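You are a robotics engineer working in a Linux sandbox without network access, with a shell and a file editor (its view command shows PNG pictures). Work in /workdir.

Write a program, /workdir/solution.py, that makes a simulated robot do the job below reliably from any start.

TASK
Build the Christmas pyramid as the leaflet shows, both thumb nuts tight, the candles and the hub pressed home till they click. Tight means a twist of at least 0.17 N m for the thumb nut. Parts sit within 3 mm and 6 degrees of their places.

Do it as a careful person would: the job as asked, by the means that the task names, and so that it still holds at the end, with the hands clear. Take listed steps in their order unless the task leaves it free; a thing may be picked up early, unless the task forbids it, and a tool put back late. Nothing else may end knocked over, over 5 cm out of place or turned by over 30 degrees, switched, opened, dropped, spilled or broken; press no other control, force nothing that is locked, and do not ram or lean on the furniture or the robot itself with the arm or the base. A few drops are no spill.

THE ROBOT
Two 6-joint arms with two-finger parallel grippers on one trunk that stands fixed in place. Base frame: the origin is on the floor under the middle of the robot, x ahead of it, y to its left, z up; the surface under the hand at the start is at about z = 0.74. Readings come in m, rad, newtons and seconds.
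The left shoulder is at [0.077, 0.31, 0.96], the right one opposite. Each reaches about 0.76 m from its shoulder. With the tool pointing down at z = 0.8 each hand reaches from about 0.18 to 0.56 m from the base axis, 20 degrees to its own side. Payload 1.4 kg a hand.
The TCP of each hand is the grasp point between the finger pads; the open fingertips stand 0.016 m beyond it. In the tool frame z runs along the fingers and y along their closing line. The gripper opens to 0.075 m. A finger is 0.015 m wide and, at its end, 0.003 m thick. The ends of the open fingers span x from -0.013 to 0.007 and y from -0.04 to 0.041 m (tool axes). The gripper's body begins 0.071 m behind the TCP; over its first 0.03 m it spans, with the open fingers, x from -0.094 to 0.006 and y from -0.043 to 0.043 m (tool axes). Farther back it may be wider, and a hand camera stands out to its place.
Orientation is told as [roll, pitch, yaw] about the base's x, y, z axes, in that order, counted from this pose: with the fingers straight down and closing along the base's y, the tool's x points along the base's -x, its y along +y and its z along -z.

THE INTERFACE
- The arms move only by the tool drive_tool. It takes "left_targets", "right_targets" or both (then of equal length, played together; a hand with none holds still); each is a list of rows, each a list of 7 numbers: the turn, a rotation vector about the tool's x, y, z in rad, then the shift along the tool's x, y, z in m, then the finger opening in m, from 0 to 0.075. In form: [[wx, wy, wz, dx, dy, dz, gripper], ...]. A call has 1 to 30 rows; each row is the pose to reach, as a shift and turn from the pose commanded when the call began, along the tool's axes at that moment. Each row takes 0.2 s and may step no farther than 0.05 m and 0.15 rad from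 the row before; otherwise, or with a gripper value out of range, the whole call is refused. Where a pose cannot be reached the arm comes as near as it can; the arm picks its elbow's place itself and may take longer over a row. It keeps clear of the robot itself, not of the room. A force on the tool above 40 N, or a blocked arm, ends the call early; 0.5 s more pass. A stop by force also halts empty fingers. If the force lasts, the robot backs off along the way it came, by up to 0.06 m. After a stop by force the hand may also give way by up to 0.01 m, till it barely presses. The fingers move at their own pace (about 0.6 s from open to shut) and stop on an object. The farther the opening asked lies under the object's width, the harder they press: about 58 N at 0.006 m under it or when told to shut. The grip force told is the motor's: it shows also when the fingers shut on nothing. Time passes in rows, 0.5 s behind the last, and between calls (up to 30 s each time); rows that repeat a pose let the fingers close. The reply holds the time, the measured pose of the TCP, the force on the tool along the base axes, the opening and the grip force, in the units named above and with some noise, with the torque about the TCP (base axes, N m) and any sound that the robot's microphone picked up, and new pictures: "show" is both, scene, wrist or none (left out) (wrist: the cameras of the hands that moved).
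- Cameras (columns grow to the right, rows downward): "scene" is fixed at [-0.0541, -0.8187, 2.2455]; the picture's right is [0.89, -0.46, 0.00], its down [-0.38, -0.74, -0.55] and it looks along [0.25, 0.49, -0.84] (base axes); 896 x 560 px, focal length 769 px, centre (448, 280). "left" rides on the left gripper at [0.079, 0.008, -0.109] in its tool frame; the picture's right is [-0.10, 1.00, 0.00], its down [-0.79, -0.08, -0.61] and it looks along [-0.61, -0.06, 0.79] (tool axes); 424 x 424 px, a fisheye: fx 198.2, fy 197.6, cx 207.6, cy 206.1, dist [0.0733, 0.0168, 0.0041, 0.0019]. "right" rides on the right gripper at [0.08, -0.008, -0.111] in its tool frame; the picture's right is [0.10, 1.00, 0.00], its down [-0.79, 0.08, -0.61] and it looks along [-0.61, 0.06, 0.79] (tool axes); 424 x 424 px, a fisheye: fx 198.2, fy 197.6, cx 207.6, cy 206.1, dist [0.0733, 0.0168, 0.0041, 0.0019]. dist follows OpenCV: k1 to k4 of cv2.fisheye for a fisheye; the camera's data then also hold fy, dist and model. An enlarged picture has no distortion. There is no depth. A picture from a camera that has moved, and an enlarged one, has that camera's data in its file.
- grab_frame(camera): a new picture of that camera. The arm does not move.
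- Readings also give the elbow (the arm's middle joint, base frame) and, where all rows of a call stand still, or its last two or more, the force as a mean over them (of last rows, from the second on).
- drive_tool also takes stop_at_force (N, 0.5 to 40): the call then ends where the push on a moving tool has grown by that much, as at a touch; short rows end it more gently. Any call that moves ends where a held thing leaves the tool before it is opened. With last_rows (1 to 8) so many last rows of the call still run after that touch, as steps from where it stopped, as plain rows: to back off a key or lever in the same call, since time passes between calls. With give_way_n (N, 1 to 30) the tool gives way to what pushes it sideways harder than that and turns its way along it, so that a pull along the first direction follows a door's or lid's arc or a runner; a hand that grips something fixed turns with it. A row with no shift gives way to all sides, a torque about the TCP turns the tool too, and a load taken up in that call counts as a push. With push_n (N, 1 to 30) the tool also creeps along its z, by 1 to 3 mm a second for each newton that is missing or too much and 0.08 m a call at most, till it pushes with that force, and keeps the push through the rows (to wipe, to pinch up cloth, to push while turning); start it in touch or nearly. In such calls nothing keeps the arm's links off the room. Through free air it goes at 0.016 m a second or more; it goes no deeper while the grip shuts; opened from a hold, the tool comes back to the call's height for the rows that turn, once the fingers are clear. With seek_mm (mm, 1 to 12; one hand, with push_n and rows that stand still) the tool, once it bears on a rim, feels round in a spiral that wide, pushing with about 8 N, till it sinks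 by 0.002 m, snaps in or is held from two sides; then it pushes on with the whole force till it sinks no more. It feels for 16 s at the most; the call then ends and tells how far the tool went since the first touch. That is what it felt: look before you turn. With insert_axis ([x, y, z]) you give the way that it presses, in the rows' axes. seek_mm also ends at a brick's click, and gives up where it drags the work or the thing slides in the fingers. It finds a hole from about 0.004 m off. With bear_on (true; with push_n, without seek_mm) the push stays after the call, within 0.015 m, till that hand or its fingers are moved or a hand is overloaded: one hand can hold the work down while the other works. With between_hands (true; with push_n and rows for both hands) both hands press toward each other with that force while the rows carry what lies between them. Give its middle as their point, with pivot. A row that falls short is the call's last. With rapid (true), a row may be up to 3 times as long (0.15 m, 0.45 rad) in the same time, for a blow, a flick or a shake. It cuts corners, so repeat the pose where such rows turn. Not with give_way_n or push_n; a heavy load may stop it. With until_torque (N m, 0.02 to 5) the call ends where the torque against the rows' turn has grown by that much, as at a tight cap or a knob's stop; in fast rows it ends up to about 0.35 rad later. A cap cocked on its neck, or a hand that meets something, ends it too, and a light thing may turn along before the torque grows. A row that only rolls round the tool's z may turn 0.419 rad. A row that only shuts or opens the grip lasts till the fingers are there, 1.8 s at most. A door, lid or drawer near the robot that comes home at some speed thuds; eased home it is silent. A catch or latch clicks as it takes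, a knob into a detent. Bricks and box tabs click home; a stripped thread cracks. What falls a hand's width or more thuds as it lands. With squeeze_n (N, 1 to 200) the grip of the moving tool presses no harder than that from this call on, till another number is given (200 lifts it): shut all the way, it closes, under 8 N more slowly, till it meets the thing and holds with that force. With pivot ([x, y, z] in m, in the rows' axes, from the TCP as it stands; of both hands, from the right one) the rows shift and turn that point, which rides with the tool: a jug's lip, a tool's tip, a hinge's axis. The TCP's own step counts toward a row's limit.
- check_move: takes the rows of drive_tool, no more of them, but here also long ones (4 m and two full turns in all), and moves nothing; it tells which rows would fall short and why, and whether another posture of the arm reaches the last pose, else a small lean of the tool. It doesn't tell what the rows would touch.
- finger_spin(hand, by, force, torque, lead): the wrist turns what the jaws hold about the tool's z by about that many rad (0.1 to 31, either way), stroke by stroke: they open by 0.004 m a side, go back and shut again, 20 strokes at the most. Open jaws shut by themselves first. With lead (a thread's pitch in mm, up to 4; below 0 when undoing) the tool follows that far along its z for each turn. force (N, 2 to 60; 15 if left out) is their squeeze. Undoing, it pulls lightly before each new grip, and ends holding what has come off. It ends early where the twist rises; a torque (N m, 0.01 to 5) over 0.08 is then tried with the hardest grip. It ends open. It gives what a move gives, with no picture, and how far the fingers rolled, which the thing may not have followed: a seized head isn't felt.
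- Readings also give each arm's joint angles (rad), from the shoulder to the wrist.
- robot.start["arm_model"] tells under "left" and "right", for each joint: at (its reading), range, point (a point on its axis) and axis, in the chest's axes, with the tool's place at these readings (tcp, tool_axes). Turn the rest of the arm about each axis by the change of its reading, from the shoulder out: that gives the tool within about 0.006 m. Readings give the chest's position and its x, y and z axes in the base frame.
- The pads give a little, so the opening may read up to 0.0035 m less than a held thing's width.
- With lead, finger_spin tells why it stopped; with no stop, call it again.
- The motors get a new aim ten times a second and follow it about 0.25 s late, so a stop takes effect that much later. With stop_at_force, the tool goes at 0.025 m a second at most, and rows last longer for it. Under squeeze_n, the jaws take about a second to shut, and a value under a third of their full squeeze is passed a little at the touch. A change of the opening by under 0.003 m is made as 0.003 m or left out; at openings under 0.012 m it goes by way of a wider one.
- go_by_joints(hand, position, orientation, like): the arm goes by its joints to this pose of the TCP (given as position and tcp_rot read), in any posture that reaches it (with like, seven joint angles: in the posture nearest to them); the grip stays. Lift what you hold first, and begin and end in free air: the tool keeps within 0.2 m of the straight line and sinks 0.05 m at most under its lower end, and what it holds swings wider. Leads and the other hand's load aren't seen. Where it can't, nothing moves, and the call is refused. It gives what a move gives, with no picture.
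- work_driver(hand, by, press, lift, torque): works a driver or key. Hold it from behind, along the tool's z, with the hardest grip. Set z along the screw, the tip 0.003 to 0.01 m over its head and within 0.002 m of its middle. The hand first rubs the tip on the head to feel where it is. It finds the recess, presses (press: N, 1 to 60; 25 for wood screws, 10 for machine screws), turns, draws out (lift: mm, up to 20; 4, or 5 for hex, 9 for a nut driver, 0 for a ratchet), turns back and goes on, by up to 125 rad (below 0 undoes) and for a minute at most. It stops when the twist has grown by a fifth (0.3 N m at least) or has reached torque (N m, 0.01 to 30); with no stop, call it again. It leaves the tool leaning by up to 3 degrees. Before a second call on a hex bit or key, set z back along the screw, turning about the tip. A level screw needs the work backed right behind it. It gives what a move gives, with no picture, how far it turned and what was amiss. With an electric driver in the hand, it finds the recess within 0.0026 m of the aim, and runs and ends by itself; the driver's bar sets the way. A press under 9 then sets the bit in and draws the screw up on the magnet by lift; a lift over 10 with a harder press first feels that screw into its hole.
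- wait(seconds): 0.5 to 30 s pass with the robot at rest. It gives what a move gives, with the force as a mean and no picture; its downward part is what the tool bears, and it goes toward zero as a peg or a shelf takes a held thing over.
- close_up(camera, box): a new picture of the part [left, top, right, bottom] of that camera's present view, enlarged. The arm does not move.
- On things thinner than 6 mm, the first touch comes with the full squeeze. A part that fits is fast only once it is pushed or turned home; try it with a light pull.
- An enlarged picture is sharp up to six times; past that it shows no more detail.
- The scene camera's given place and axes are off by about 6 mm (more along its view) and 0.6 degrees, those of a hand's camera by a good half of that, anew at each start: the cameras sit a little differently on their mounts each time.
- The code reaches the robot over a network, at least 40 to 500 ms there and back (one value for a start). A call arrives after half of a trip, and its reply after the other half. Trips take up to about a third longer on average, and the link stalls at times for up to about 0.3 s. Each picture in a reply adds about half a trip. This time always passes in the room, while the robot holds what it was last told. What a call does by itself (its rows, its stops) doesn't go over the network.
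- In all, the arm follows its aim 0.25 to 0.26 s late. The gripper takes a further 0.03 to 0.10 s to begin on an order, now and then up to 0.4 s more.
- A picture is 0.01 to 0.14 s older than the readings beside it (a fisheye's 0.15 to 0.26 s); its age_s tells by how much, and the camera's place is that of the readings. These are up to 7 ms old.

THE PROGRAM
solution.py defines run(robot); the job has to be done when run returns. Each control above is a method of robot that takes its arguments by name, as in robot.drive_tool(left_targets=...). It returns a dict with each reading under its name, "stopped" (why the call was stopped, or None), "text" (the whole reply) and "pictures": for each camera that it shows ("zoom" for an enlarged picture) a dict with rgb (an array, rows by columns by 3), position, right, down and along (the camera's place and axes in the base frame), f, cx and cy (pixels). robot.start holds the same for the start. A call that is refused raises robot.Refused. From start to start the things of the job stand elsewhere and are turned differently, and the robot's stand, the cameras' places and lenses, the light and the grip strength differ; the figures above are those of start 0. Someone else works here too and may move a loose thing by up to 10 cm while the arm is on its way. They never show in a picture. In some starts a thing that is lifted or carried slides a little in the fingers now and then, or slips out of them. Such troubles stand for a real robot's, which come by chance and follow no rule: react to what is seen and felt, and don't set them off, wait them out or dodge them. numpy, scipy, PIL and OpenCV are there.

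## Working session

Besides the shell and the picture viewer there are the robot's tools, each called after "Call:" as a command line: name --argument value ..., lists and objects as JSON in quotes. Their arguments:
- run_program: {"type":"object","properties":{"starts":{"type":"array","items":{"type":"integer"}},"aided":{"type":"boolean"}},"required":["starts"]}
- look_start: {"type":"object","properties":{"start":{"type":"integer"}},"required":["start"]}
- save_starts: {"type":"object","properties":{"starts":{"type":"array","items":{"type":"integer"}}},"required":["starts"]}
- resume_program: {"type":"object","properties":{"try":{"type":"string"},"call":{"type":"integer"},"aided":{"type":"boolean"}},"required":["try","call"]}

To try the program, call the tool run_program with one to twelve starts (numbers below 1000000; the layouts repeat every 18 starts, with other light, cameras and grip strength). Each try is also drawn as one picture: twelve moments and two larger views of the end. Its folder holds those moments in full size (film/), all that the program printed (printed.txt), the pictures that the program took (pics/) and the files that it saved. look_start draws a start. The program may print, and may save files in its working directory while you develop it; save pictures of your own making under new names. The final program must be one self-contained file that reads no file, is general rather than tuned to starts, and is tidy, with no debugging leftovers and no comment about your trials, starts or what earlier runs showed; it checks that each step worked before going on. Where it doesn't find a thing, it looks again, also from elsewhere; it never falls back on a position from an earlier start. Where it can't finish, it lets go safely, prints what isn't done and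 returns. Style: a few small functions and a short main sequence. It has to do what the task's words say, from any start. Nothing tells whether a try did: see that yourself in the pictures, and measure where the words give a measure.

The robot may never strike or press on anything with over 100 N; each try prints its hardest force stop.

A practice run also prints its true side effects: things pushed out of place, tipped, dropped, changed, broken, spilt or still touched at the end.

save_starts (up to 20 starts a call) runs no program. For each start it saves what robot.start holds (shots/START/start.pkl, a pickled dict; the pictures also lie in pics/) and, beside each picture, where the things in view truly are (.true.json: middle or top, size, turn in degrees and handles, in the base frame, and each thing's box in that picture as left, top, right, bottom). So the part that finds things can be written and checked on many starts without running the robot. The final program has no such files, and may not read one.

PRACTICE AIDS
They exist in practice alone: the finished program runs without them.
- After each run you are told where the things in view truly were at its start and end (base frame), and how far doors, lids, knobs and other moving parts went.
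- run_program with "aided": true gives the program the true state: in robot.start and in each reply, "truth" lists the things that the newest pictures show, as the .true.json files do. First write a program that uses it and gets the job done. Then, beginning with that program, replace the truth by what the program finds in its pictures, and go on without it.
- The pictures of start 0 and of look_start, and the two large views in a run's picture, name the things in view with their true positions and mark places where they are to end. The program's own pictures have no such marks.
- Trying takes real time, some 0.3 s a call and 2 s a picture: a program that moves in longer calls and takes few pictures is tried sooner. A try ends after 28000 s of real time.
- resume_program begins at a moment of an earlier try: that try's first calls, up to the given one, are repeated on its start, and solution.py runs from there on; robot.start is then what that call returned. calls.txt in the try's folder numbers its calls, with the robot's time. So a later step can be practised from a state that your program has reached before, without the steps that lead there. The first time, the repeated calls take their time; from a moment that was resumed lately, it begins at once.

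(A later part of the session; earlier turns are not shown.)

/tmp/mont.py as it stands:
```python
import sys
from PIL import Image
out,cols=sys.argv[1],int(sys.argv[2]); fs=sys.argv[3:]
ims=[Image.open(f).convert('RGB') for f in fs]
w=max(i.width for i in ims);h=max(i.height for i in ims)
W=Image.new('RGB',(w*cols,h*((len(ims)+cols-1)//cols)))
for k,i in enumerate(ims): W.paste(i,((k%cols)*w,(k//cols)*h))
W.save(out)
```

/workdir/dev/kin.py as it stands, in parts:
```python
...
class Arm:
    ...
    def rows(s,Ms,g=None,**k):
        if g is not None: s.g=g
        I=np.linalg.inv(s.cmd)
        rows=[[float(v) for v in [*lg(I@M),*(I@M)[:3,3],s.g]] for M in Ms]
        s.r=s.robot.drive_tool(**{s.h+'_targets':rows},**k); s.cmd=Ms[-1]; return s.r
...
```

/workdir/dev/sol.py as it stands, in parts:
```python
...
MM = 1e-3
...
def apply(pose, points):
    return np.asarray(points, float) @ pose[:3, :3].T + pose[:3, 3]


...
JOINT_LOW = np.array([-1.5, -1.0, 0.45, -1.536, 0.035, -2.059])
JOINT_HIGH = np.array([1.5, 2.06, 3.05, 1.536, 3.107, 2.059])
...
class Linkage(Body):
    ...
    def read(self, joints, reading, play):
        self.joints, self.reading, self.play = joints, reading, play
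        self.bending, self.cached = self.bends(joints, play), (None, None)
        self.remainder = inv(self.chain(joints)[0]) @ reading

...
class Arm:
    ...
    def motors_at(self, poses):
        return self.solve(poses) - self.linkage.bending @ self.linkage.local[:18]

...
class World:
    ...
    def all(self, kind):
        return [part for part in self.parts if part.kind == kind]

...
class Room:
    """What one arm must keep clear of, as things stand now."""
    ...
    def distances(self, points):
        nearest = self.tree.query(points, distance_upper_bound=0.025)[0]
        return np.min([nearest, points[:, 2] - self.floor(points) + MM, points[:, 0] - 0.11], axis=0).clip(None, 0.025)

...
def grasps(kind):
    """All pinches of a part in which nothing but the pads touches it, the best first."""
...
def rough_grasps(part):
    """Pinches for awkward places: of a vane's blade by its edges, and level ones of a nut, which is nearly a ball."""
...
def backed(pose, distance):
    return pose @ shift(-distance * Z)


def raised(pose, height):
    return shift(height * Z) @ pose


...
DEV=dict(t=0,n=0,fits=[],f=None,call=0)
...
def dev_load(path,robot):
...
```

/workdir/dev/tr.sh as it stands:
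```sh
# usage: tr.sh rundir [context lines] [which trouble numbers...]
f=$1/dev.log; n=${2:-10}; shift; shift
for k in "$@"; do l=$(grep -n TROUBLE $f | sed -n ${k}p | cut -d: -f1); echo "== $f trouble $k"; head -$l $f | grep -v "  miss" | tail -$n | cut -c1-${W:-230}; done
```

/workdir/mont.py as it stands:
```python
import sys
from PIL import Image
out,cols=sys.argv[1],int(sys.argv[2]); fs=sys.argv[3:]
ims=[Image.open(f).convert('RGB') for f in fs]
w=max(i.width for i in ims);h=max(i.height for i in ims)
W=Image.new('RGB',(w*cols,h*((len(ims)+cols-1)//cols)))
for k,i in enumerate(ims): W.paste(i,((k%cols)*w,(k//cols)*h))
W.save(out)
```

View /workdir/runs/035_start67/film.png

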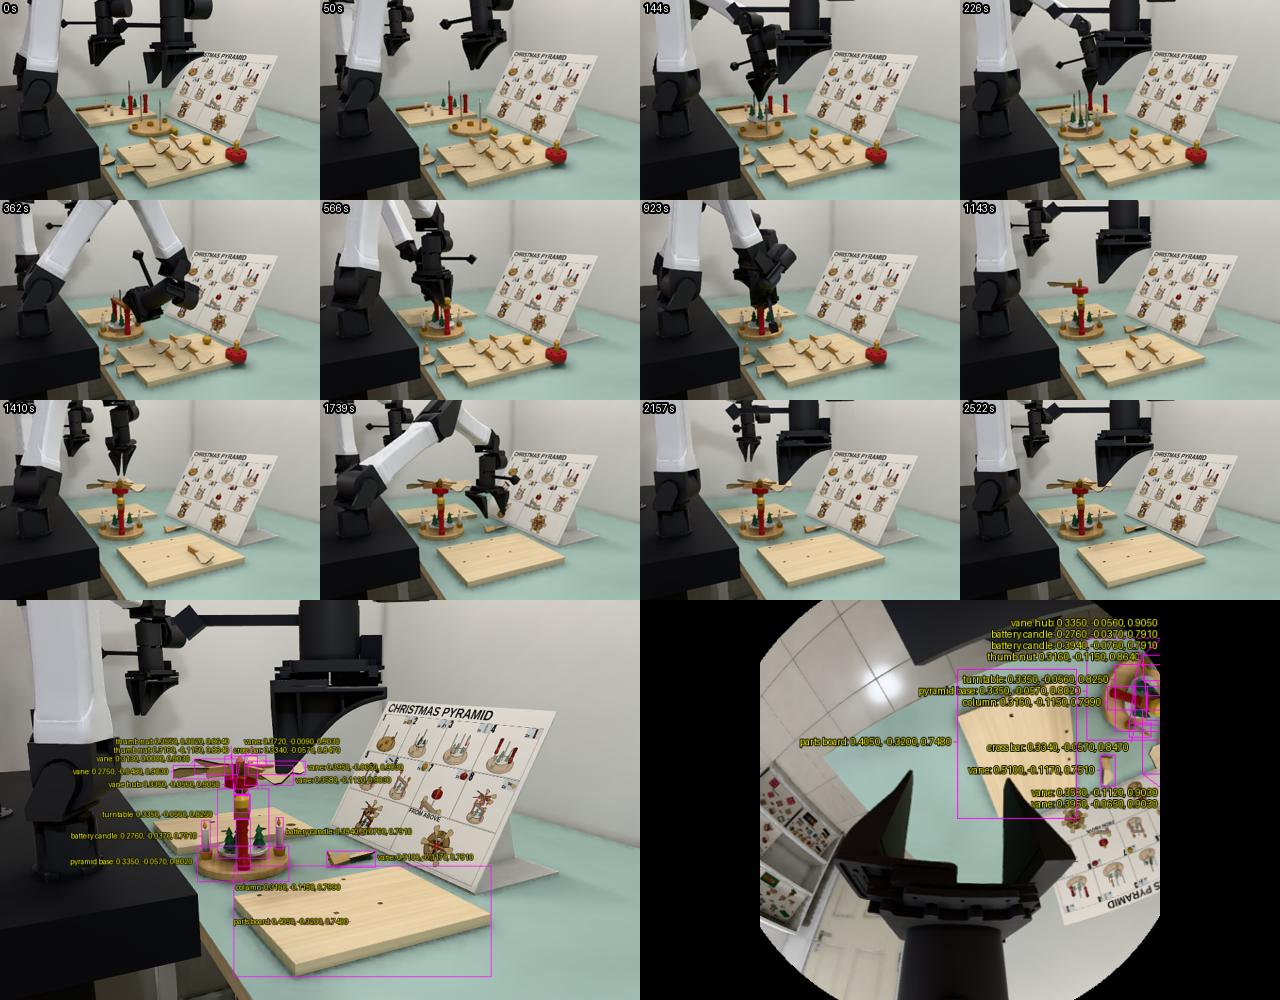

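```bash
cd /workdir/runs; sed -n '1508,1537p' 035_start67/dev.log | cut -c1-300; sed -n '1657,1680p' 035_start67/dev.log | cut -c1-300; grep -n "see v" 035_start67/dev.log | awk -F: '$1>1510 && $1<1537' | cut -c1-30
```

```text
1123 see v138 vane 0.71/40 s1.6 d1.0/1.1
1123 in hand (-0.9 0.3 0.2 mm | 1.0 -0.3 -0.2 deg)
1123 put cost 0.21493000307401194
1123 put vane [-0.83  0.56  0.01  0.56  0.83  0.01 -0.    0.01 -1.  ]
1123 travel right 1 [4. 4.]
1127   drive r 16  at [356.1 -67.9 945.2] aim-at [-2.58  1.29 -7.6 ] F [1.1, -0.1, 1.5] w 8.3 37.9 
1127      miss [ 0. -1.  7. -3.  3.  2.] [ 1.  1.  1. -1. -1. -1.] [0.64 0.93 1.58]
1127 see v139 base 0.80/56 s1.2 d1.5/0.2 | turn 0.71/99 s2.6 d0.7/0.2 | hub 0.81/215 s2.5 d0.9/0.3 | colu 0.52/47 s0.7 d0.1/0.1 | colu 0.61/46 s2.3 d0.4/0.3 | bar 0.80/43 s3.4 d0.8/0.2 | nut 0.85/111 s1.0 d0.1/0.1 | nut 0.80/126 s1.3 d0.3/0.0 | vane 0.86/80 s2.5 d0.6/0.1 | cand 0.92/15 s1.0 d0.1/0.0
1128   drive r 5  at [356.2 -70.7 933.5] aim-at [ 0.41 -0.69  3.82] F [5.4, 3.7, 0.8] w 8.0 37.1 
1128      miss [ 1. -4.  4. -2. -2.  1.] [-1.  -1.   1.  -1.  -1.  -0.4] [ 0.29  0.24 -0.66]
1128 see v140 base 0.79/54 s0.5 d0.1/0.1 | turn 0.70/93 s1.6 d0.3/0.0 | hub 0.81/223 s1.5 d0.5/0.1 | colu 0.52/51 s1.2 d0.2/0.1 | colu 0.60/52 s1.6 d0.2/0.1 | bar 0.78/44 s3.3 d0.7/0.1 | nut 0.83/119 s1.1 d0.1/0.0 | nut 0.83/125 s0.7 d0.1/0.1 | vane 0.86/82 s1.7 d0.2/0.1 | cand 0.92/28 s2.1 d0.2/0.1
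1128 hover [ 2.54 -0.45 -0.19]
1131   drive r 10  at [353.  -67.3 928.6] aim-at [ -2.52  -0.86 -10.49] F [3.7, 1.4, 6.9] w 8.0 37.0 
1131      miss [ -2.  -5.  22. -16.  -3.   3.] [ 1.  1.  1. -1.  1.  1.] [1.79 1.54 4.14]
1131 PECK vane 0.0 [ 1.87  1.44 -3.95]
1133   drive r 4  at [353.3 -69.1 928.4] aim-at [ -2.78  -3.77 -13.36] F [-2.9, -2.2, 4.1] w 8.0 36.9 
1133 see v141 base 0.76/40 s2.0 d1.4/0.1 | turn 0.69/94 s1.6 d0.3/0.1 | hub 0.80/209 s1.3 d0.4/0.1 | colu 0.54/66 s0.4 d0.0/0.0 | colu 0.63/58 s1.5 d0.2/0.1 | bar 0.80/47 s3.6 d0.8/0.1 | nut 0.82/122 s0.6 d0.1/0.0 | nut 0.80/128 s1.6 d0.3/0.0 | vane 0.84/77 s1.6 d0.2/0.1 | vane 0.71/23 s2.4 d0.3/0.4
1133   nudged [ 0.39  0.88 -4.24]
1134   drive r 4  at [354.3 -69.6 929.1] aim-at [ 0.42 -2.19 -5.61] F [3.4, 3.0, 4.9] w 8.0 36.6 
1134      miss [  2.  12.  17. -16.   6.   2.] [-0.6 -1.   1.  -1.   0.2 -1. ] [0.79 0.64 8.3 ]
1134 see v142 base 0.83/38 s0.9 d0.4/0.1 | turn 0.72/90 s1.8 d0.3/0.0 | hub 0.80/212 s3.5 d0.7/0.3 | colu 0.58/61 s0.5 d0.0/0.0 | colu 0.60/61 s0.8 d0.0/0.1 | bar 0.80/47 s2.5 d0.4/0.1 | nut 0.83/120 s2.4 d0.2/0.0 | nut 0.80/132 s1.9 d0.2/0.1 | vane 0.86/78 s4.0 d0.4/0.2 | vane 0.73/22 s0.4 d0.2/0.1
1134 lowered (0.2 1.1 6.4 mm | 0.9 -0.2 0.2 deg)
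1136   drive r 2  at [354.1 -69.5 929.1] aim-at [ 0.33 -0.39  0.81] F [-1.9, -0.3, -0.8] w 17.0 0.2 
1138   drive r 7  at [351.8 -69.9 962.2] aim-at [-1.03  0.07 10.71] F [-0.3, -0.4, -2.3] w 17.0 0.0 
1138      miss [-1. -6. -2.  4. -0.  2.] [ 0.5 -1.  -1.   1.   0.   0.5] [ 0.42 -0.09 -2.31]
1138 see v143 base 0.80/45 s1.4 d0.9/0.1 | turn 0.68/100 s2.2 d0.5/0.1 | hub 0.82/205 s2.5 d0.7/0.2 | colu 0.52/55 s1.1 d0.2/0.0 | colu 0.59/58 s0.8 d0.1/0.2 | bar 0.83/48 s3.3 d0.8/0.2 | nut 0.85/126 s0.7 d0.1/0.0 | nut 0.82/126 s1.0 d0.2/0.0 | vane 0.86/85 s2.0 d0.2/0.1 | vane 0.10/70 s4.1 d1.2/3.
1138 JUDGE vane (0.3 1.1 6.4 mm | 0.9 -0.3 0.1 deg) False
1138 LEFT vane False False
1138 TROUBLE the vane is not seen in its seat 
1138 travel right 0 [4. 4.]
1240   drive r 4  at [356.7 -69.2 934.3] aim-at [-2.79  0.52 -5.56] F [0.7, -0.8, 1.6] w 8.0 37.5 
1240      miss [ 1. -7. 10. -3.  2. -1.] [ 1.   1.   1.  -1.   0.3 -1. ] [1.64 0.84 0.04]
1240 see v158 base 0.78/56 s1.7 d0.9/0.1 | turn 0.70/98 s1.3 d0.5/0.3 | hub 0.81/217 s1.1 d0.5/0.0 | colu 0.50/45 s0.5 d0.1/0.1 | colu 0.61/47 s1.0 d0.1/0.1 | bar 0.81/42 s2.4 d0.8/0.1 | nut 0.84/118 s0.5 d0.1/0.1 | nut 0.82/125 s1.2 d0.3/0.2 | vane 0.85/76 s0.4 d0.1/0.0 | cand 0.92/21 s0.5 d0.1/0.1
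1240 hover [1.11 0.49 5.35]
1243   drive r 10  at [357.1 -68.5 928.1] aim-at [ -2.52  -0.47 -12.81] F [6.7, 2.8, 9.4] w 8.0 37.2 
1243      miss [ -1.   2.  26. -21.   1.   2.] [ 1.  1.  1. -1.  1. -1.] [1.8  1.37 7.15]
1243 PECK vane 0.0 [ 1.94  1.46 -0.85]
1244   drive r 4  at [356.2 -69.7 936.3] aim-at [-1.24 -0.12  6.26] F [5.7, 3.7, -0.1] w 8.0 36.5 
1244      miss [-0. -2. 10. -7. -1. -3.] [ 0.5 -1.  -1.   1.   1.   1. ] [0.63 0.47 1.73]
1244 see v159 base 0.80/53 s1.4 d0.8/0.1 | turn 0.73/96 s0.8 d0.1/0.1 | hub 0.82/219 s0.6 d0.1/0.1 | colu 0.50/46 s1.3 d0.4/0.2 | colu 0.59/44 s0.5 d0.0/0.1 | bar 0.80/41 s1.9 d0.6/0.1 | nut 0.84/108 s0.8 d0.2/0.1 | nut 0.82/123 s1.2 d0.3/0.2 | vane 0.84/82 s0.8 d0.1/0.1 | cand 0.93/25 s0.8 d0.1/0.1
1244 hover [0.89 0.82 6.42]
1246   drive r 10  at [356.5 -71.2 921.1] aim-at [-0.62  0.14 -5.18] F [0.3, -0.1, 1.5] w 8.0 36.8 
1246      miss [ 2.  0. -2.  3. -0.  4.] [-0.2  1.   1.  -1.   0.2 -1. ] [ 0.01  0.14 -0.17]
1246 PECK vane 0.0 [ 0.04  0.11 -8.11]
1248   drive r 3  at [357.  -70.7 917.3] aim-at [-0.78 -0.09 -6.55] F [-2.0, -1.6, 2.7] w 8.0 37.3 
1248      miss [-0. -2.  7. -5.  1. -2.] [ 0.1  1.   1.  -1.   0.1  1. ] [0.61 0.53 1.06]
1248 see v160 base 0.79/50 s0.9 d0.5/0.1 | turn 0.69/85 s1.3 d0.5/0.2 | hub 0.82/212 s1.6 d0.4/0.2 | colu 0.54/53 s1.1 d0.2/0.2 | colu 0.58/52 s0.7 d0.1/0.0 | bar 0.78/48 s1.5 d0.3/0.1 | nut 0.84/127 s1.2 d0.3/0.1 | nut 0.82/131 s1.3 d0.1/0.2 | vane 0.83/79 s1.9 d0.1/0.2 | cand 0.92/20 s0.4 d0.1/0.1
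1248 lowered (0.2 0.3 -0.5 mm | -0.0 -0.1 -0.1 deg)
1249   drive r 2  at [356.7 -70.9 917.6] aim-at [0.19 0.42 1.11] F [-1.2, 0.4, -0.1] w 17.0 0.0 
1250   drive r 7  at [357.1 -73.1 952.9] aim-at [ 0.09 -1.04  9.38] F [-0.5, -0.2, -2.7] w 17.0 0.0 
1250      miss [ 2. -1. -3.  1. -1.  3.] [-1. -1. -1.  1.  0. -1.] [ 0.06 -1.07 -1.09]
1250 see v161 base 0.80/65 s0.8 d0.6/0.1 | turn 0.75/99 s1.2 d0.2/0.2 | hub 0.82/211 s0.9 d0.2/0.1 | colu 0.51/46 s1.2 d0.2/0.3 | colu 0.61/39 s0.7 d0.1/0.1 | bar 0.82/46 s1.5 d0.4/0.1 | nut 0.86/123 s0.5 d0.1/0.1 | nut 0.80/125 s1.0 d0.3/0.1 | vane 0.86/80 s1.8 d0.2/0.1 | cand 0.92/28 s1.1 d0.1/0.1
1250 JUDGE vane (0.4 0.2 -0.4 mm | -0.9 1.8 0.2 deg) True
1250 LEFT vane True False
1515:1127 see v139 base 0.80/5
1518:1128 see v140 base 0.79/5
1524:1133 see v141 base 0.76/4
1528:1134 see v142 base 0.83/3
1533:1138 see v143 base 0.80/4
```

```bash
cd /workdir/runs; sed -n '1507,1535p' 035_start67/dev.log | grep "see v" | sed 's/^\([0-9]* see v[0-9]*\).*nut [^|]*|/\1/'; cd 035_start67; python3 /workdir/mont.py /tmp/m.png 3 v138.jpg v139.jpg v140.jpg v141.jpg v142.jpg v143.jpg; cd ..; echo; grep -h "lowered" 033_start*/dev.log 035_start*/dev.log | awk '{print int($5+100.5)-100}' | sort -n | uniq -c | tr '\n' ';'
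```

```text
1123 see v138 vane 0.71/40 s1.6 d1.0/1.1
1127 see v139 vane 0.86/80 s2.5 d0.6/0.1 | cand 0.92/15 s1.0 d0.1/0.0 | vane 0.74/33 s1.2 d0.2/0.2
1128 see v140 vane 0.86/82 s1.7 d0.2/0.1 | cand 0.92/28 s2.1 d0.2/0.1 | MOVED1 | vane 0.72/30 s2.3 d5.8/2.3
1133 see v141 vane 0.84/77 s1.6 d0.2/0.1 | vane 0.71/23 s2.4 d0.3/0.4
1134 see v142 vane 0.86/78 s4.0 d0.4/0.2 | vane 0.73/22 s0.4 d0.2/0.1
1138 see v143 vane 0.86/85 s2.0 d0.2/0.1 | vane 0.10/70 s4.1 d1.2/3.7

      1 -10;      1 -2;      3 -1;     58 0;     73 1;     20 2;     14 3;      3 4;      2 6;      1 10;      2 11;     10 12;     13 13;      2 14;      7 15;      1 16;
```

View /tmp/m.png

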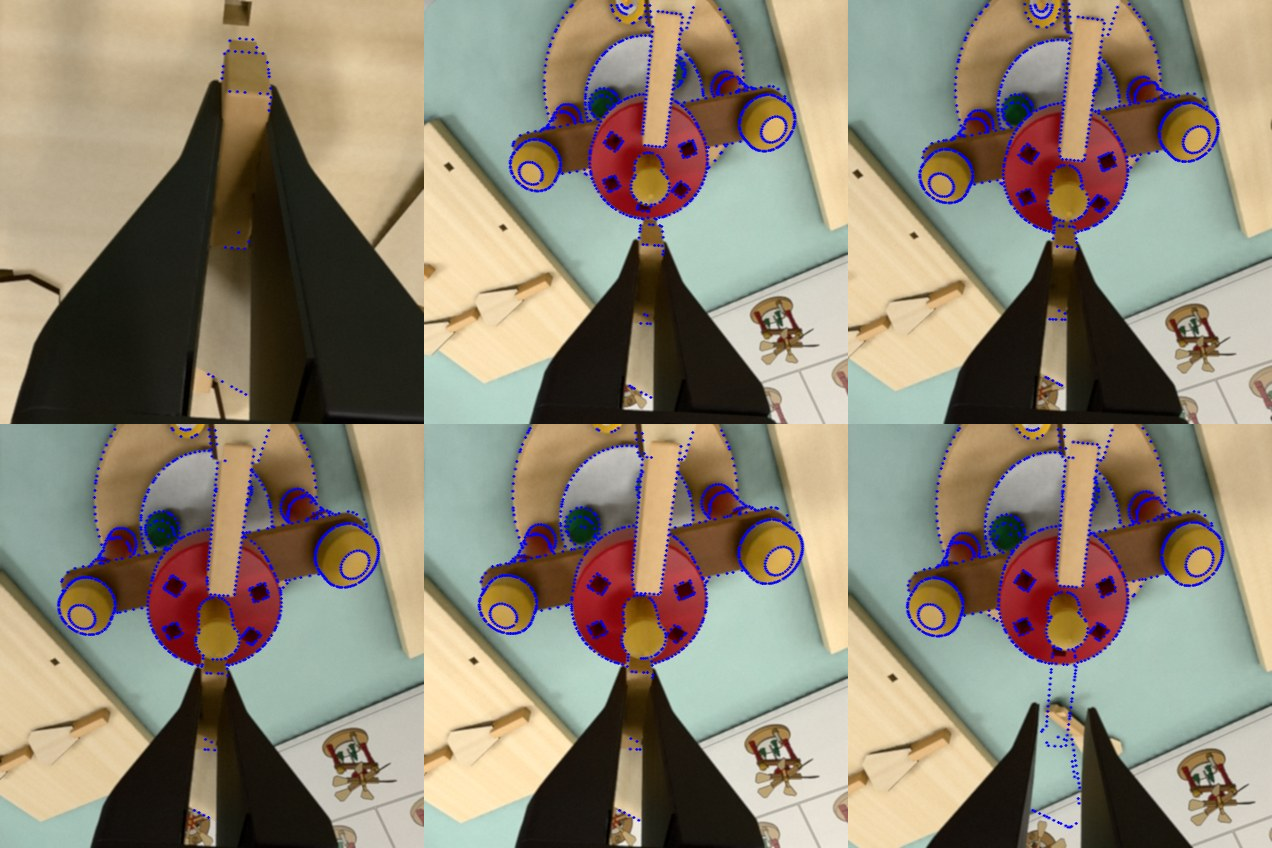

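```bash
cd /workdir/runs; grep -n "TROUBLE\|plan \|HAND OVER\|SET DOWN\|GET CLEAR" 035_start62/dev.log | cut -c1-150; W=230 bash /workdir/dev/tr.sh 035_start62 12 1; grep -n "JUDGE\|lowered" 035_start62/dev.log | cut -c1-100 | awk '{printf "%s %s %s %s %s| ", $2,$3,$4,$5,$6}'; grep -h "spin" 035_start6?/dev.log | head -24 | awk '{printf "%d:%s ", $3,$4}'; grep -h "ACCEPT.*base" 035_start6?/dev.log | cut -c1-120; grep -n "lowered" 033_start*/dev.log | awk '{if ($5>3.4 && $5<9 || $5<-2) print}' | cut -c1-120
```

```text
103:71 plan base right 0.17 (-62.0 0.0 36.0 mm | 0.0 180.0 0.0 deg) 
123:105 plan turntable left 1.34 (3.0 -1.7 128.1 mm | -161.1 43.2 43.2 deg) 
166:142 plan candle left 0.19 (0.0 0.0 43.0 mm | 23.5 178.5 0.0 deg) 
211:174 plan candle left 0.57 (0.3 1.2 42.8 mm | 134.8 103.5 -17.8 deg) 
255:206 plan column left 0.40 (0.9 0.9 40.8 mm | 159.8 66.2 -21.0 deg) 
299:232 plan column left 0.84 (-2.2 1.3 40.3 mm | 39.0 145.5 -10.4 deg) 
364:270 plan bar left 1.04 (-3.9 0.0 14.5 mm | 0.0 165.0 0.0 deg) 
424:324 plan nut right 0.55 (1.4 -5.3 22.5 mm | -125.6 96.4 33.7 deg) 
854:623 plan nut right 0.46 (-2.0 2.0 23.6 mm | 63.5 153.3 -8.4 deg) 
1213:895 plan hub right 0.71 (-1.0 -3.9 38.9 mm | -93.9 122.4 25.2 deg) 
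1221:906 TROUBLE the hub is not seen where it should be 
1310:982 plan hub right 0.79 (1.0 -3.9 38.9 mm | -125.6 96.4 33.7 deg) 
1364:1026 plan vane left 2.21 (11.2 -0.0 23.1 mm | -178.5 0.0 23.5 deg) 
1386:1050 GET CLEAR left -0.006178732741896429
1431:1088 plan vane right 0.53 (10.7 -0.0 19.1 mm | -178.5 0.0 23.5 deg) 
1501:1141 plan vane right 0.56 (10.7 -0.0 19.1 mm | -178.5 0.0 23.5 deg) 
1590:1214 plan vane right 0.80 (8.0 0.0 19.5 mm | 0.0 180.0 0.0 deg) 
1651:1258 plan vane right 0.87 (11.2 -0.0 23.1 mm | -178.5 0.0 23.5 deg) 
1759:1347 plan vane right 0.86 (11.2 -0.0 23.1 mm | -178.5 0.0 23.5 deg) 
== 035_start62/dev.log trouble 1
892   drive l 10  at [386.1  81.5 885.2] aim-at [ 2.77 -0.64 10.3 ] F [0.7, -1.0, -2.8] w 42.5 0.1 
894   drive r 2  at [361.1 -49.  874.7] aim-at [0.23 0.08 0.75] F [-2.0, -1.6, 0.2] w 32.4 0.1 
895   drive r 7  at [361.9 -49.1 908.8] aim-at [0.98 0.07 9.62] F [-0.2, 0.3, -2.2] w 32.4 0.0 
895 see v107 base 0.84/137 s1.6 d4.4/5.2 | turn 0.78/124 s1.4 d0.3/0.2 | colu 0.80/59 s2.2 d0.4/0.2 | colu 0.83/22 s3.0 d0.4/0.0 | bar 0.83/77 s2.2 d0.3/0.1 | cand 0.86/86 s1.0 d0.1/0.6 | cand 0.78/55 s2.2 d0.3/0.5 | nut 0.85/135 
895 SAVED call 567 nut
895 plan hub right 0.71 (-1.0 -3.9 38.9 mm | -93.9 122.4 25.2 deg) 
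895 travel left 0 [4. 4.]
901   drive l 19  at [257.9 427.6 990.2] aim-at [-1.93  2.28  4.33] F [0.5, -0.3, -1.6] w 42.5 0.0 
901 travel right 0 [4. 4.]
906   drive r 24  at [ 535.4 -310.   835.3] aim-at [-0.74 -3.44 -6.39] F [-0.1, 0.7, 1.8] w 25.4 0.0 
906 see v108 hub 0.08/240 s1.9 d2.1/0.2
906 TROUBLE the hub is not seen where it should be 
lowered (0.5 -0.6 0.9 mm| JUDGE turntable (0.5 -0.4 1.0| lowered (-0.8 0.6 4.0 mm| JUDGE candle (-1.0 0.4 2.6| lowered (0.1 -0.3 1.6 mm| JUDGE candle (0.1 -0.3 -0.6| lowered (1.3 1.1 12.7 mm| lowered (1.2 0.8 2.1 mm| JUDGE column (1.3 0.5 2.0| lowered (-0.1 0.3 11.7 mm| lowered (0.2 0.4 0.6 mm| JUDGE column (0.6 0.2 0.5| lowered (-0.3 -0.1 -0.0 mm| JUDGE bar (-0.4 0.1 -0.2| JUDGE nut (-0.2 -0.3 0.3| JUDGE nut (-0.3 0.6 0.4| lowered (-0.4 2.3 1.0 mm| JUDGE hub (-0.6 1.8 -1.1| lowered (-0.4 -0.0 1.0 mm| JUDGE vane (0.2 -0.1 1.3| lowered (-0.4 0.4 0.5 mm| JUDGE vane (-0.2 0.4 1.2| lowered (-0.5 0.3 0.6 mm| JUDGE vane (0.3 0.2 1.0| lowered (-0.1 0.2 0.2 mm| JUDGE vane (0.1 0.0 0.0| lowered (-0.8 0.1 0.3 mm| JUDGE vane (0.2 0.1 0.5| lowered (-0.2 0.6 0.4 mm| JUDGE vane (0.2 0.3 0.7| -45:0.55 -30:0.74 -15:0.75 0:0.76 14:0.76 29:0.74 45:0.64 60:0.52 -45:0.53 -30:0.61 -15:0.76 0:0.75 14:0.56 29:0.64 45:0.33 60:0.41 -45:0.57 -30:0.71 -15:0.73 0:0.73 14:0.72 29:0.67 45:0.50 60:0.44 71 ACCEPT True base 0.77 [409.28   3.31 801.97] [ 0. -0.  1.] 0.77/0 0.77/0 0.47/0 0.48/0
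982 ACCEPT True base 0.92 [369.95  -4.95 801.86] [ 0. -0.  1.] 0.92/0
1446 ACCEPT True base 0.89 [370.26  -5.53 801.77] [0.01 0.01 1.  ] 0.89/1
72 ACCEPT True base 0.76 [437.37 -72.24 801.98] [ 0. -0.  1.] 0.76/0 0.76/0 0.45/0 0.46/0
1208 ACCEPT True base 0.91 [335.56 -57.63 802.47] [0.01 0.   1.  ] 0.91/0
1541 ACCEPT True base 0.90 [335.28 -57.83 802.54] [ 0.01 -0.01  1.  ] 0.90/1
1632 ACCEPT True base 0.87 [335.72 -57.51 802.42] [ 0.01 -0.01  1.  ] 0.87/1
1724 ACCEPT True base 0.90 [335.71 -58.26 802.25] [ 0.01 -0.01  1.  ] 0.90/1
1825 ACCEPT True base 0.87 [336.32 -57.4  802.08] [ 0.01 -0.01  1.  ] 0.87/1
1926 ACCEPT True base 0.87 [336.33 -57.   802.18] [ 0.01 -0.01  1.  ] 0.87/1
2029 ACCEPT True base 0.86 [336.29 -58.14 801.97] [ 0.01 -0.01  1.  ] 0.86/1
2121 ACCEPT True base 0.86 [336.73 -56.52 801.91] [ 0.01 -0.02  1.  ] 0.86/1
2209 ACCEPT True base 0.88 [335.84 -57.7  801.81] [ 0.01 -0.01  1.  ] 0.88/1
2307 ACCEPT True base 0.88 [335.95 -56.96 802.  ] [ 0.01 -0.01  1.  ] 0.88/1
2400 ACCEPT True base 0.86 [336.75 -57.05 802.  ] [ 0.01 -0.01  1.  ] 0.86/1
2490 ACCEPT True base 0.88 [336.26 -57.06 801.83] [ 0.02 -0.01  1.  ] 0.88/1
033_start44/dev.log:198:195 lowered (-0.9 0.2 3.9 mm | 0.1 -0.1 0.1 deg)
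033_start44/dev.log:484:447 lowered (1.2 -0.6 -10.0 mm | -0.1 0.0 0.5 deg)
033_start45/dev.log:329:248 lowered (3.9 -2.4 -2.3 mm | 3.2 4.3 -0.4 deg)
033_start49/dev.log:345:319 lowered (-1.0 -0.3 3.5 mm | -0.2 0.1 0.8 deg)
033_start52/dev.log:364:294 lowered (3.6 -7.3 5.7 mm | -0.5 -0.0 0.9 deg)
```

```bash
cd /tmp/f; cat > q4.py <<'EOF'
exec(open('/workdir/dev/xf.py').read())
DEV['quiet']=1
def why(w,part,arm):
    room=Room(w,arm,[]);rows=[];n=0
    for g in grasps(part.kind)+rough_grasps(part):
        pose=part.pose@g.pose
        ways=np.array([pose, raised(pose, .03), backed(pose, 0.015), backed(pose, g.clear)])
        if pose[2,2]>-.3: continue
        n+=1
        gap=min(room.gap(p,g.wide,care=.4) for p in ways)
        skin=arm.skin(g.wide);margin=np.clip(0.07 * norm(skin * (1, 0, 1) - 0.016 * Z, axis=1) + 2 * MM, 0, 0.011)
        P=apply(pose,skin);d=room.distances(P)-.4*margin;i=d.argmin()
        m=arm.motors_at(ways);lee=np.minimum(m-JOINT_LOW,JOINT_HIGH-m).min(0)
        rows.append((min(gap,(lee.min()-.03)*.05),P[i],gap,lee,g.cost,pose))
    rows.sort(key=lambda r:-r[0]);print(arm.name,part.kind,part.middle*1000,'x',part.pose[:3,0],'z',part.pose[:3,2],n)
    for r in rows[:7]: print('   gap %.1f lee'%(r[2]*1000),r[3],'gc %.1f'%r[4],'z',r[5][:3,2],'x',r[5][:3,0],r[1]*1000)
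w=dev_load('/workdir/runs/035_start67/w0973.pkl',None);p=[p for p in w.all('vane') if not p.fitted][0]
print(w.all('leaflet')[0].pose,[b.pose[:3,3] for b in w.all('board')])
for arm in w.arms: why(w,p,arm)
EOF
python3 q4.py
```

```text
[[ 1.   -0.05  0.05  0.58]
 [ 0.05  1.    0.   -0.13]
 [-0.05  0.    1.    0.74]
 [ 0.    0.    0.    1.  ]] [array([ 0.4 , -0.32,  0.74]), array([0.38, 0.16, 0.74])]
left vane [ 512.51 -119.02  750.76] x [ 0.96  0.28 -0.01] z [ 0.19 -0.67 -0.72] 86
   gap -0.0 lee [0.95 0.61 0.14 0.82 0.8  1.12] gc 2.4 z [-0.07 -0.72 -0.69] x [-0.98 -0.09  0.19] [ 482.27 -120.57  739.94]
   gap -3.0 lee [0.93 0.88 0.67 1.27 1.03 0.99] gc 2.2 z [ 0.19 -0.67 -0.72] x [-0.96 -0.28  0.01] [ 498.32 -115.    740.77]
   gap -3.8 lee [0.9  0.98 0.85 1.35 1.04 0.97] gc 2.2 z [ 0.19 -0.67 -0.72] x [-0.96 -0.28  0.01] [345.35 -48.81 851.88]
   gap -4.0 lee [0.9  0.92 0.76 1.32 1.04 0.97] gc 2.4 z [ 0.19 -0.67 -0.72] x [-0.96 -0.28  0.01] [353.57 -48.49 849.78]
   gap -4.3 lee [0.9  0.89 0.73 1.32 1.05 0.96] gc 1.2 z [ 0.19 -0.67 -0.72] x [-0.96 -0.28  0.01] [ 484.16 -123.77  736.2 ]
   gap -4.3 lee [0.9  0.89 0.73 1.32 1.05 0.96] gc 1.5 z [ 0.19 -0.67 -0.72] x [-0.96 -0.28  0.01] [ 484.16 -123.77  736.2 ]
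   gap -4.6 lee [0.95 0.57 0.07 0.8  0.81 1.11] gc 1.2 z [-0.07 -0.72 -0.69] x [-0.98 -0.09  0.19] [ 482.85 -125.04  735.32]
right vane [ 512.51 -119.02  750.76] x [ 0.96  0.28 -0.01] z [ 0.19 -0.67 -0.72] 86
   gap -9.0 lee [ 0.82  0.49 -0.21 -0.2   0.85  1.54] gc 2.2 z [ 0.19 -0.67 -0.72] x [-0.96 -0.28  0.01] [350.52 -66.03 881.26]
   gap -3.7 lee [ 1.05  0.55 -0.21  0.04  1.32  1.9 ] gc 3.0 z [ 0.06 -0.23 -0.97] x [-0.96 -0.28  0.01] [622.44 -36.74 812.9 ]
   gap -3.4 lee [ 1.05  0.55 -0.21  0.04  1.32  1.9 ] gc 3.6 z [ 0.06 -0.23 -0.97] x [-0.96 -0.28  0.01] [624.38 -43.5  812.17]
   gap -17.7 lee [ 0.84  0.47 -0.21 -0.17  0.84  1.57] gc 2.4 z [ 0.19 -0.67 -0.72] x [-0.96 -0.28  0.01] [ 482.95 -119.42  740.88]
   gap -18.1 lee [ 0.85  0.47 -0.21 -0.16  0.84  1.58] gc 2.2 z [ 0.19 -0.67 -0.72] x [-0.96 -0.28  0.01] [ 498.32 -115.    740.77]
   gap -22.0 lee [ 0.85  0.46 -0.21 -0.15  0.84  1.58] gc 1.2 z [ 0.19 -0.67 -0.72] x [-0.96 -0.28  0.01] [ 484.16 -123.77  736.2 ]
   gap -22.0 lee [ 0.85  0.46 -0.21 -0.15  0.84  1.58] gc 1.5 z [ 0.19 -0.67 -0.72] x [-0.96 -0.28  0.01] [ 484.16 -123.77  736.2 ]
```

```bash
cd /workdir/runs; ls -l --time-style=full-iso 035_start67/w*.pkl | awk '{print $7,$9}' | sed 's/\.[0-9]* 035_start67\// /' | tr '\n' ';'; echo; ls -l --time-style=full-iso 035_start62/w*.pkl | awk '{print $7,$9}' | sed 's/\.[0-9]* 035_start62\// /' | tr '\n' ';'; echo;  ls -l --time-style=full-iso 033_start36/w*.pkl | awk '{print $7,$9}' | sed 's/\.[0-9]* 033_start36\// /' | tr '\n' ';'; du -sh /workdir/runs; df -h /workdir | tail -1
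```

```text
19:26:53 w0066.pkl;19:27:34 w0076.pkl;19:28:18 w0095.pkl;19:29:07 w0116.pkl;19:30:18 w0142.pkl;19:31:45 w0171.pkl;19:32:51 w0191.pkl;19:34:04 w0214.pkl;19:35:31 w0237.pkl;19:48:43 w0411.pkl;19:49:51 w0435.pkl;19:58:02 w0613.pkl;19:59:01 w0637.pkl;20:00:58 w0678.pkl;20:03:41 w0767.pkl;20:04:37 w0793.pkl;20:07:01 w0842.pkl;20:08:46 w0881.pkl;20:09:42 w0904.pkl;20:12:08 w0973.pkl;20:14:31 w1041.pkl;20:16:37 w1109.pkl;20:18:48 w1178.pkl;20:20:59 w1247.pkl;20:23:06 w1316.pkl;20:25:10 w1384.pkl;20:27:07 w1452.pkl;20:29:04 w1521.pkl;20:31:09 w1589.pkl;20:33:03 w1656.pkl;
19:26:37 w0066.pkl;19:27:13 w0076.pkl;19:28:00 w0095.pkl;19:28:47 w0117.pkl;19:29:48 w0138.pkl;19:30:40 w0158.pkl;19:32:11 w0187.pkl;19:33:27 w0209.pkl;19:34:39 w0231.pkl;19:45:04 w0396.pkl;19:46:27 w0424.pkl;19:54:16 w0567.pkl;19:56:07 w0635.pkl;19:56:55 w0656.pkl;19:58:04 w0684.pkl;19:58:56 w0708.pkl;20:00:04 w0741.pkl;20:02:02 w0789.pkl;20:02:59 w0812.pkl;20:05:22 w0865.pkl;20:06:54 w0928.pkl;
17:24:35 w0066.pkl;17:25:31 w0076.pkl;17:26:25 w0094.pkl;17:27:26 w0116.pkl;17:28:26 w0138.pkl;17:29:13 w0158.pkl;17:30:04 w0178.pkl;17:31:23 w0211.pkl;17:32:18 w0232.pkl;17:41:44 w0405.pkl;17:43:03 w0432.pkl;17:53:45 w0601.pkl;17:54:42 w0623.pkl;17:55:44 w0645.pkl;17:57:15 w0677.pkl;17:58:43 w0699.pkl;18:01:21 w0742.pkl;18:03:03 w0775.pkl;18:05:03 w0821.pkl;6.6G	/workdir/runs
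/dev/vda        252G  8.7G   73G  11% /
```

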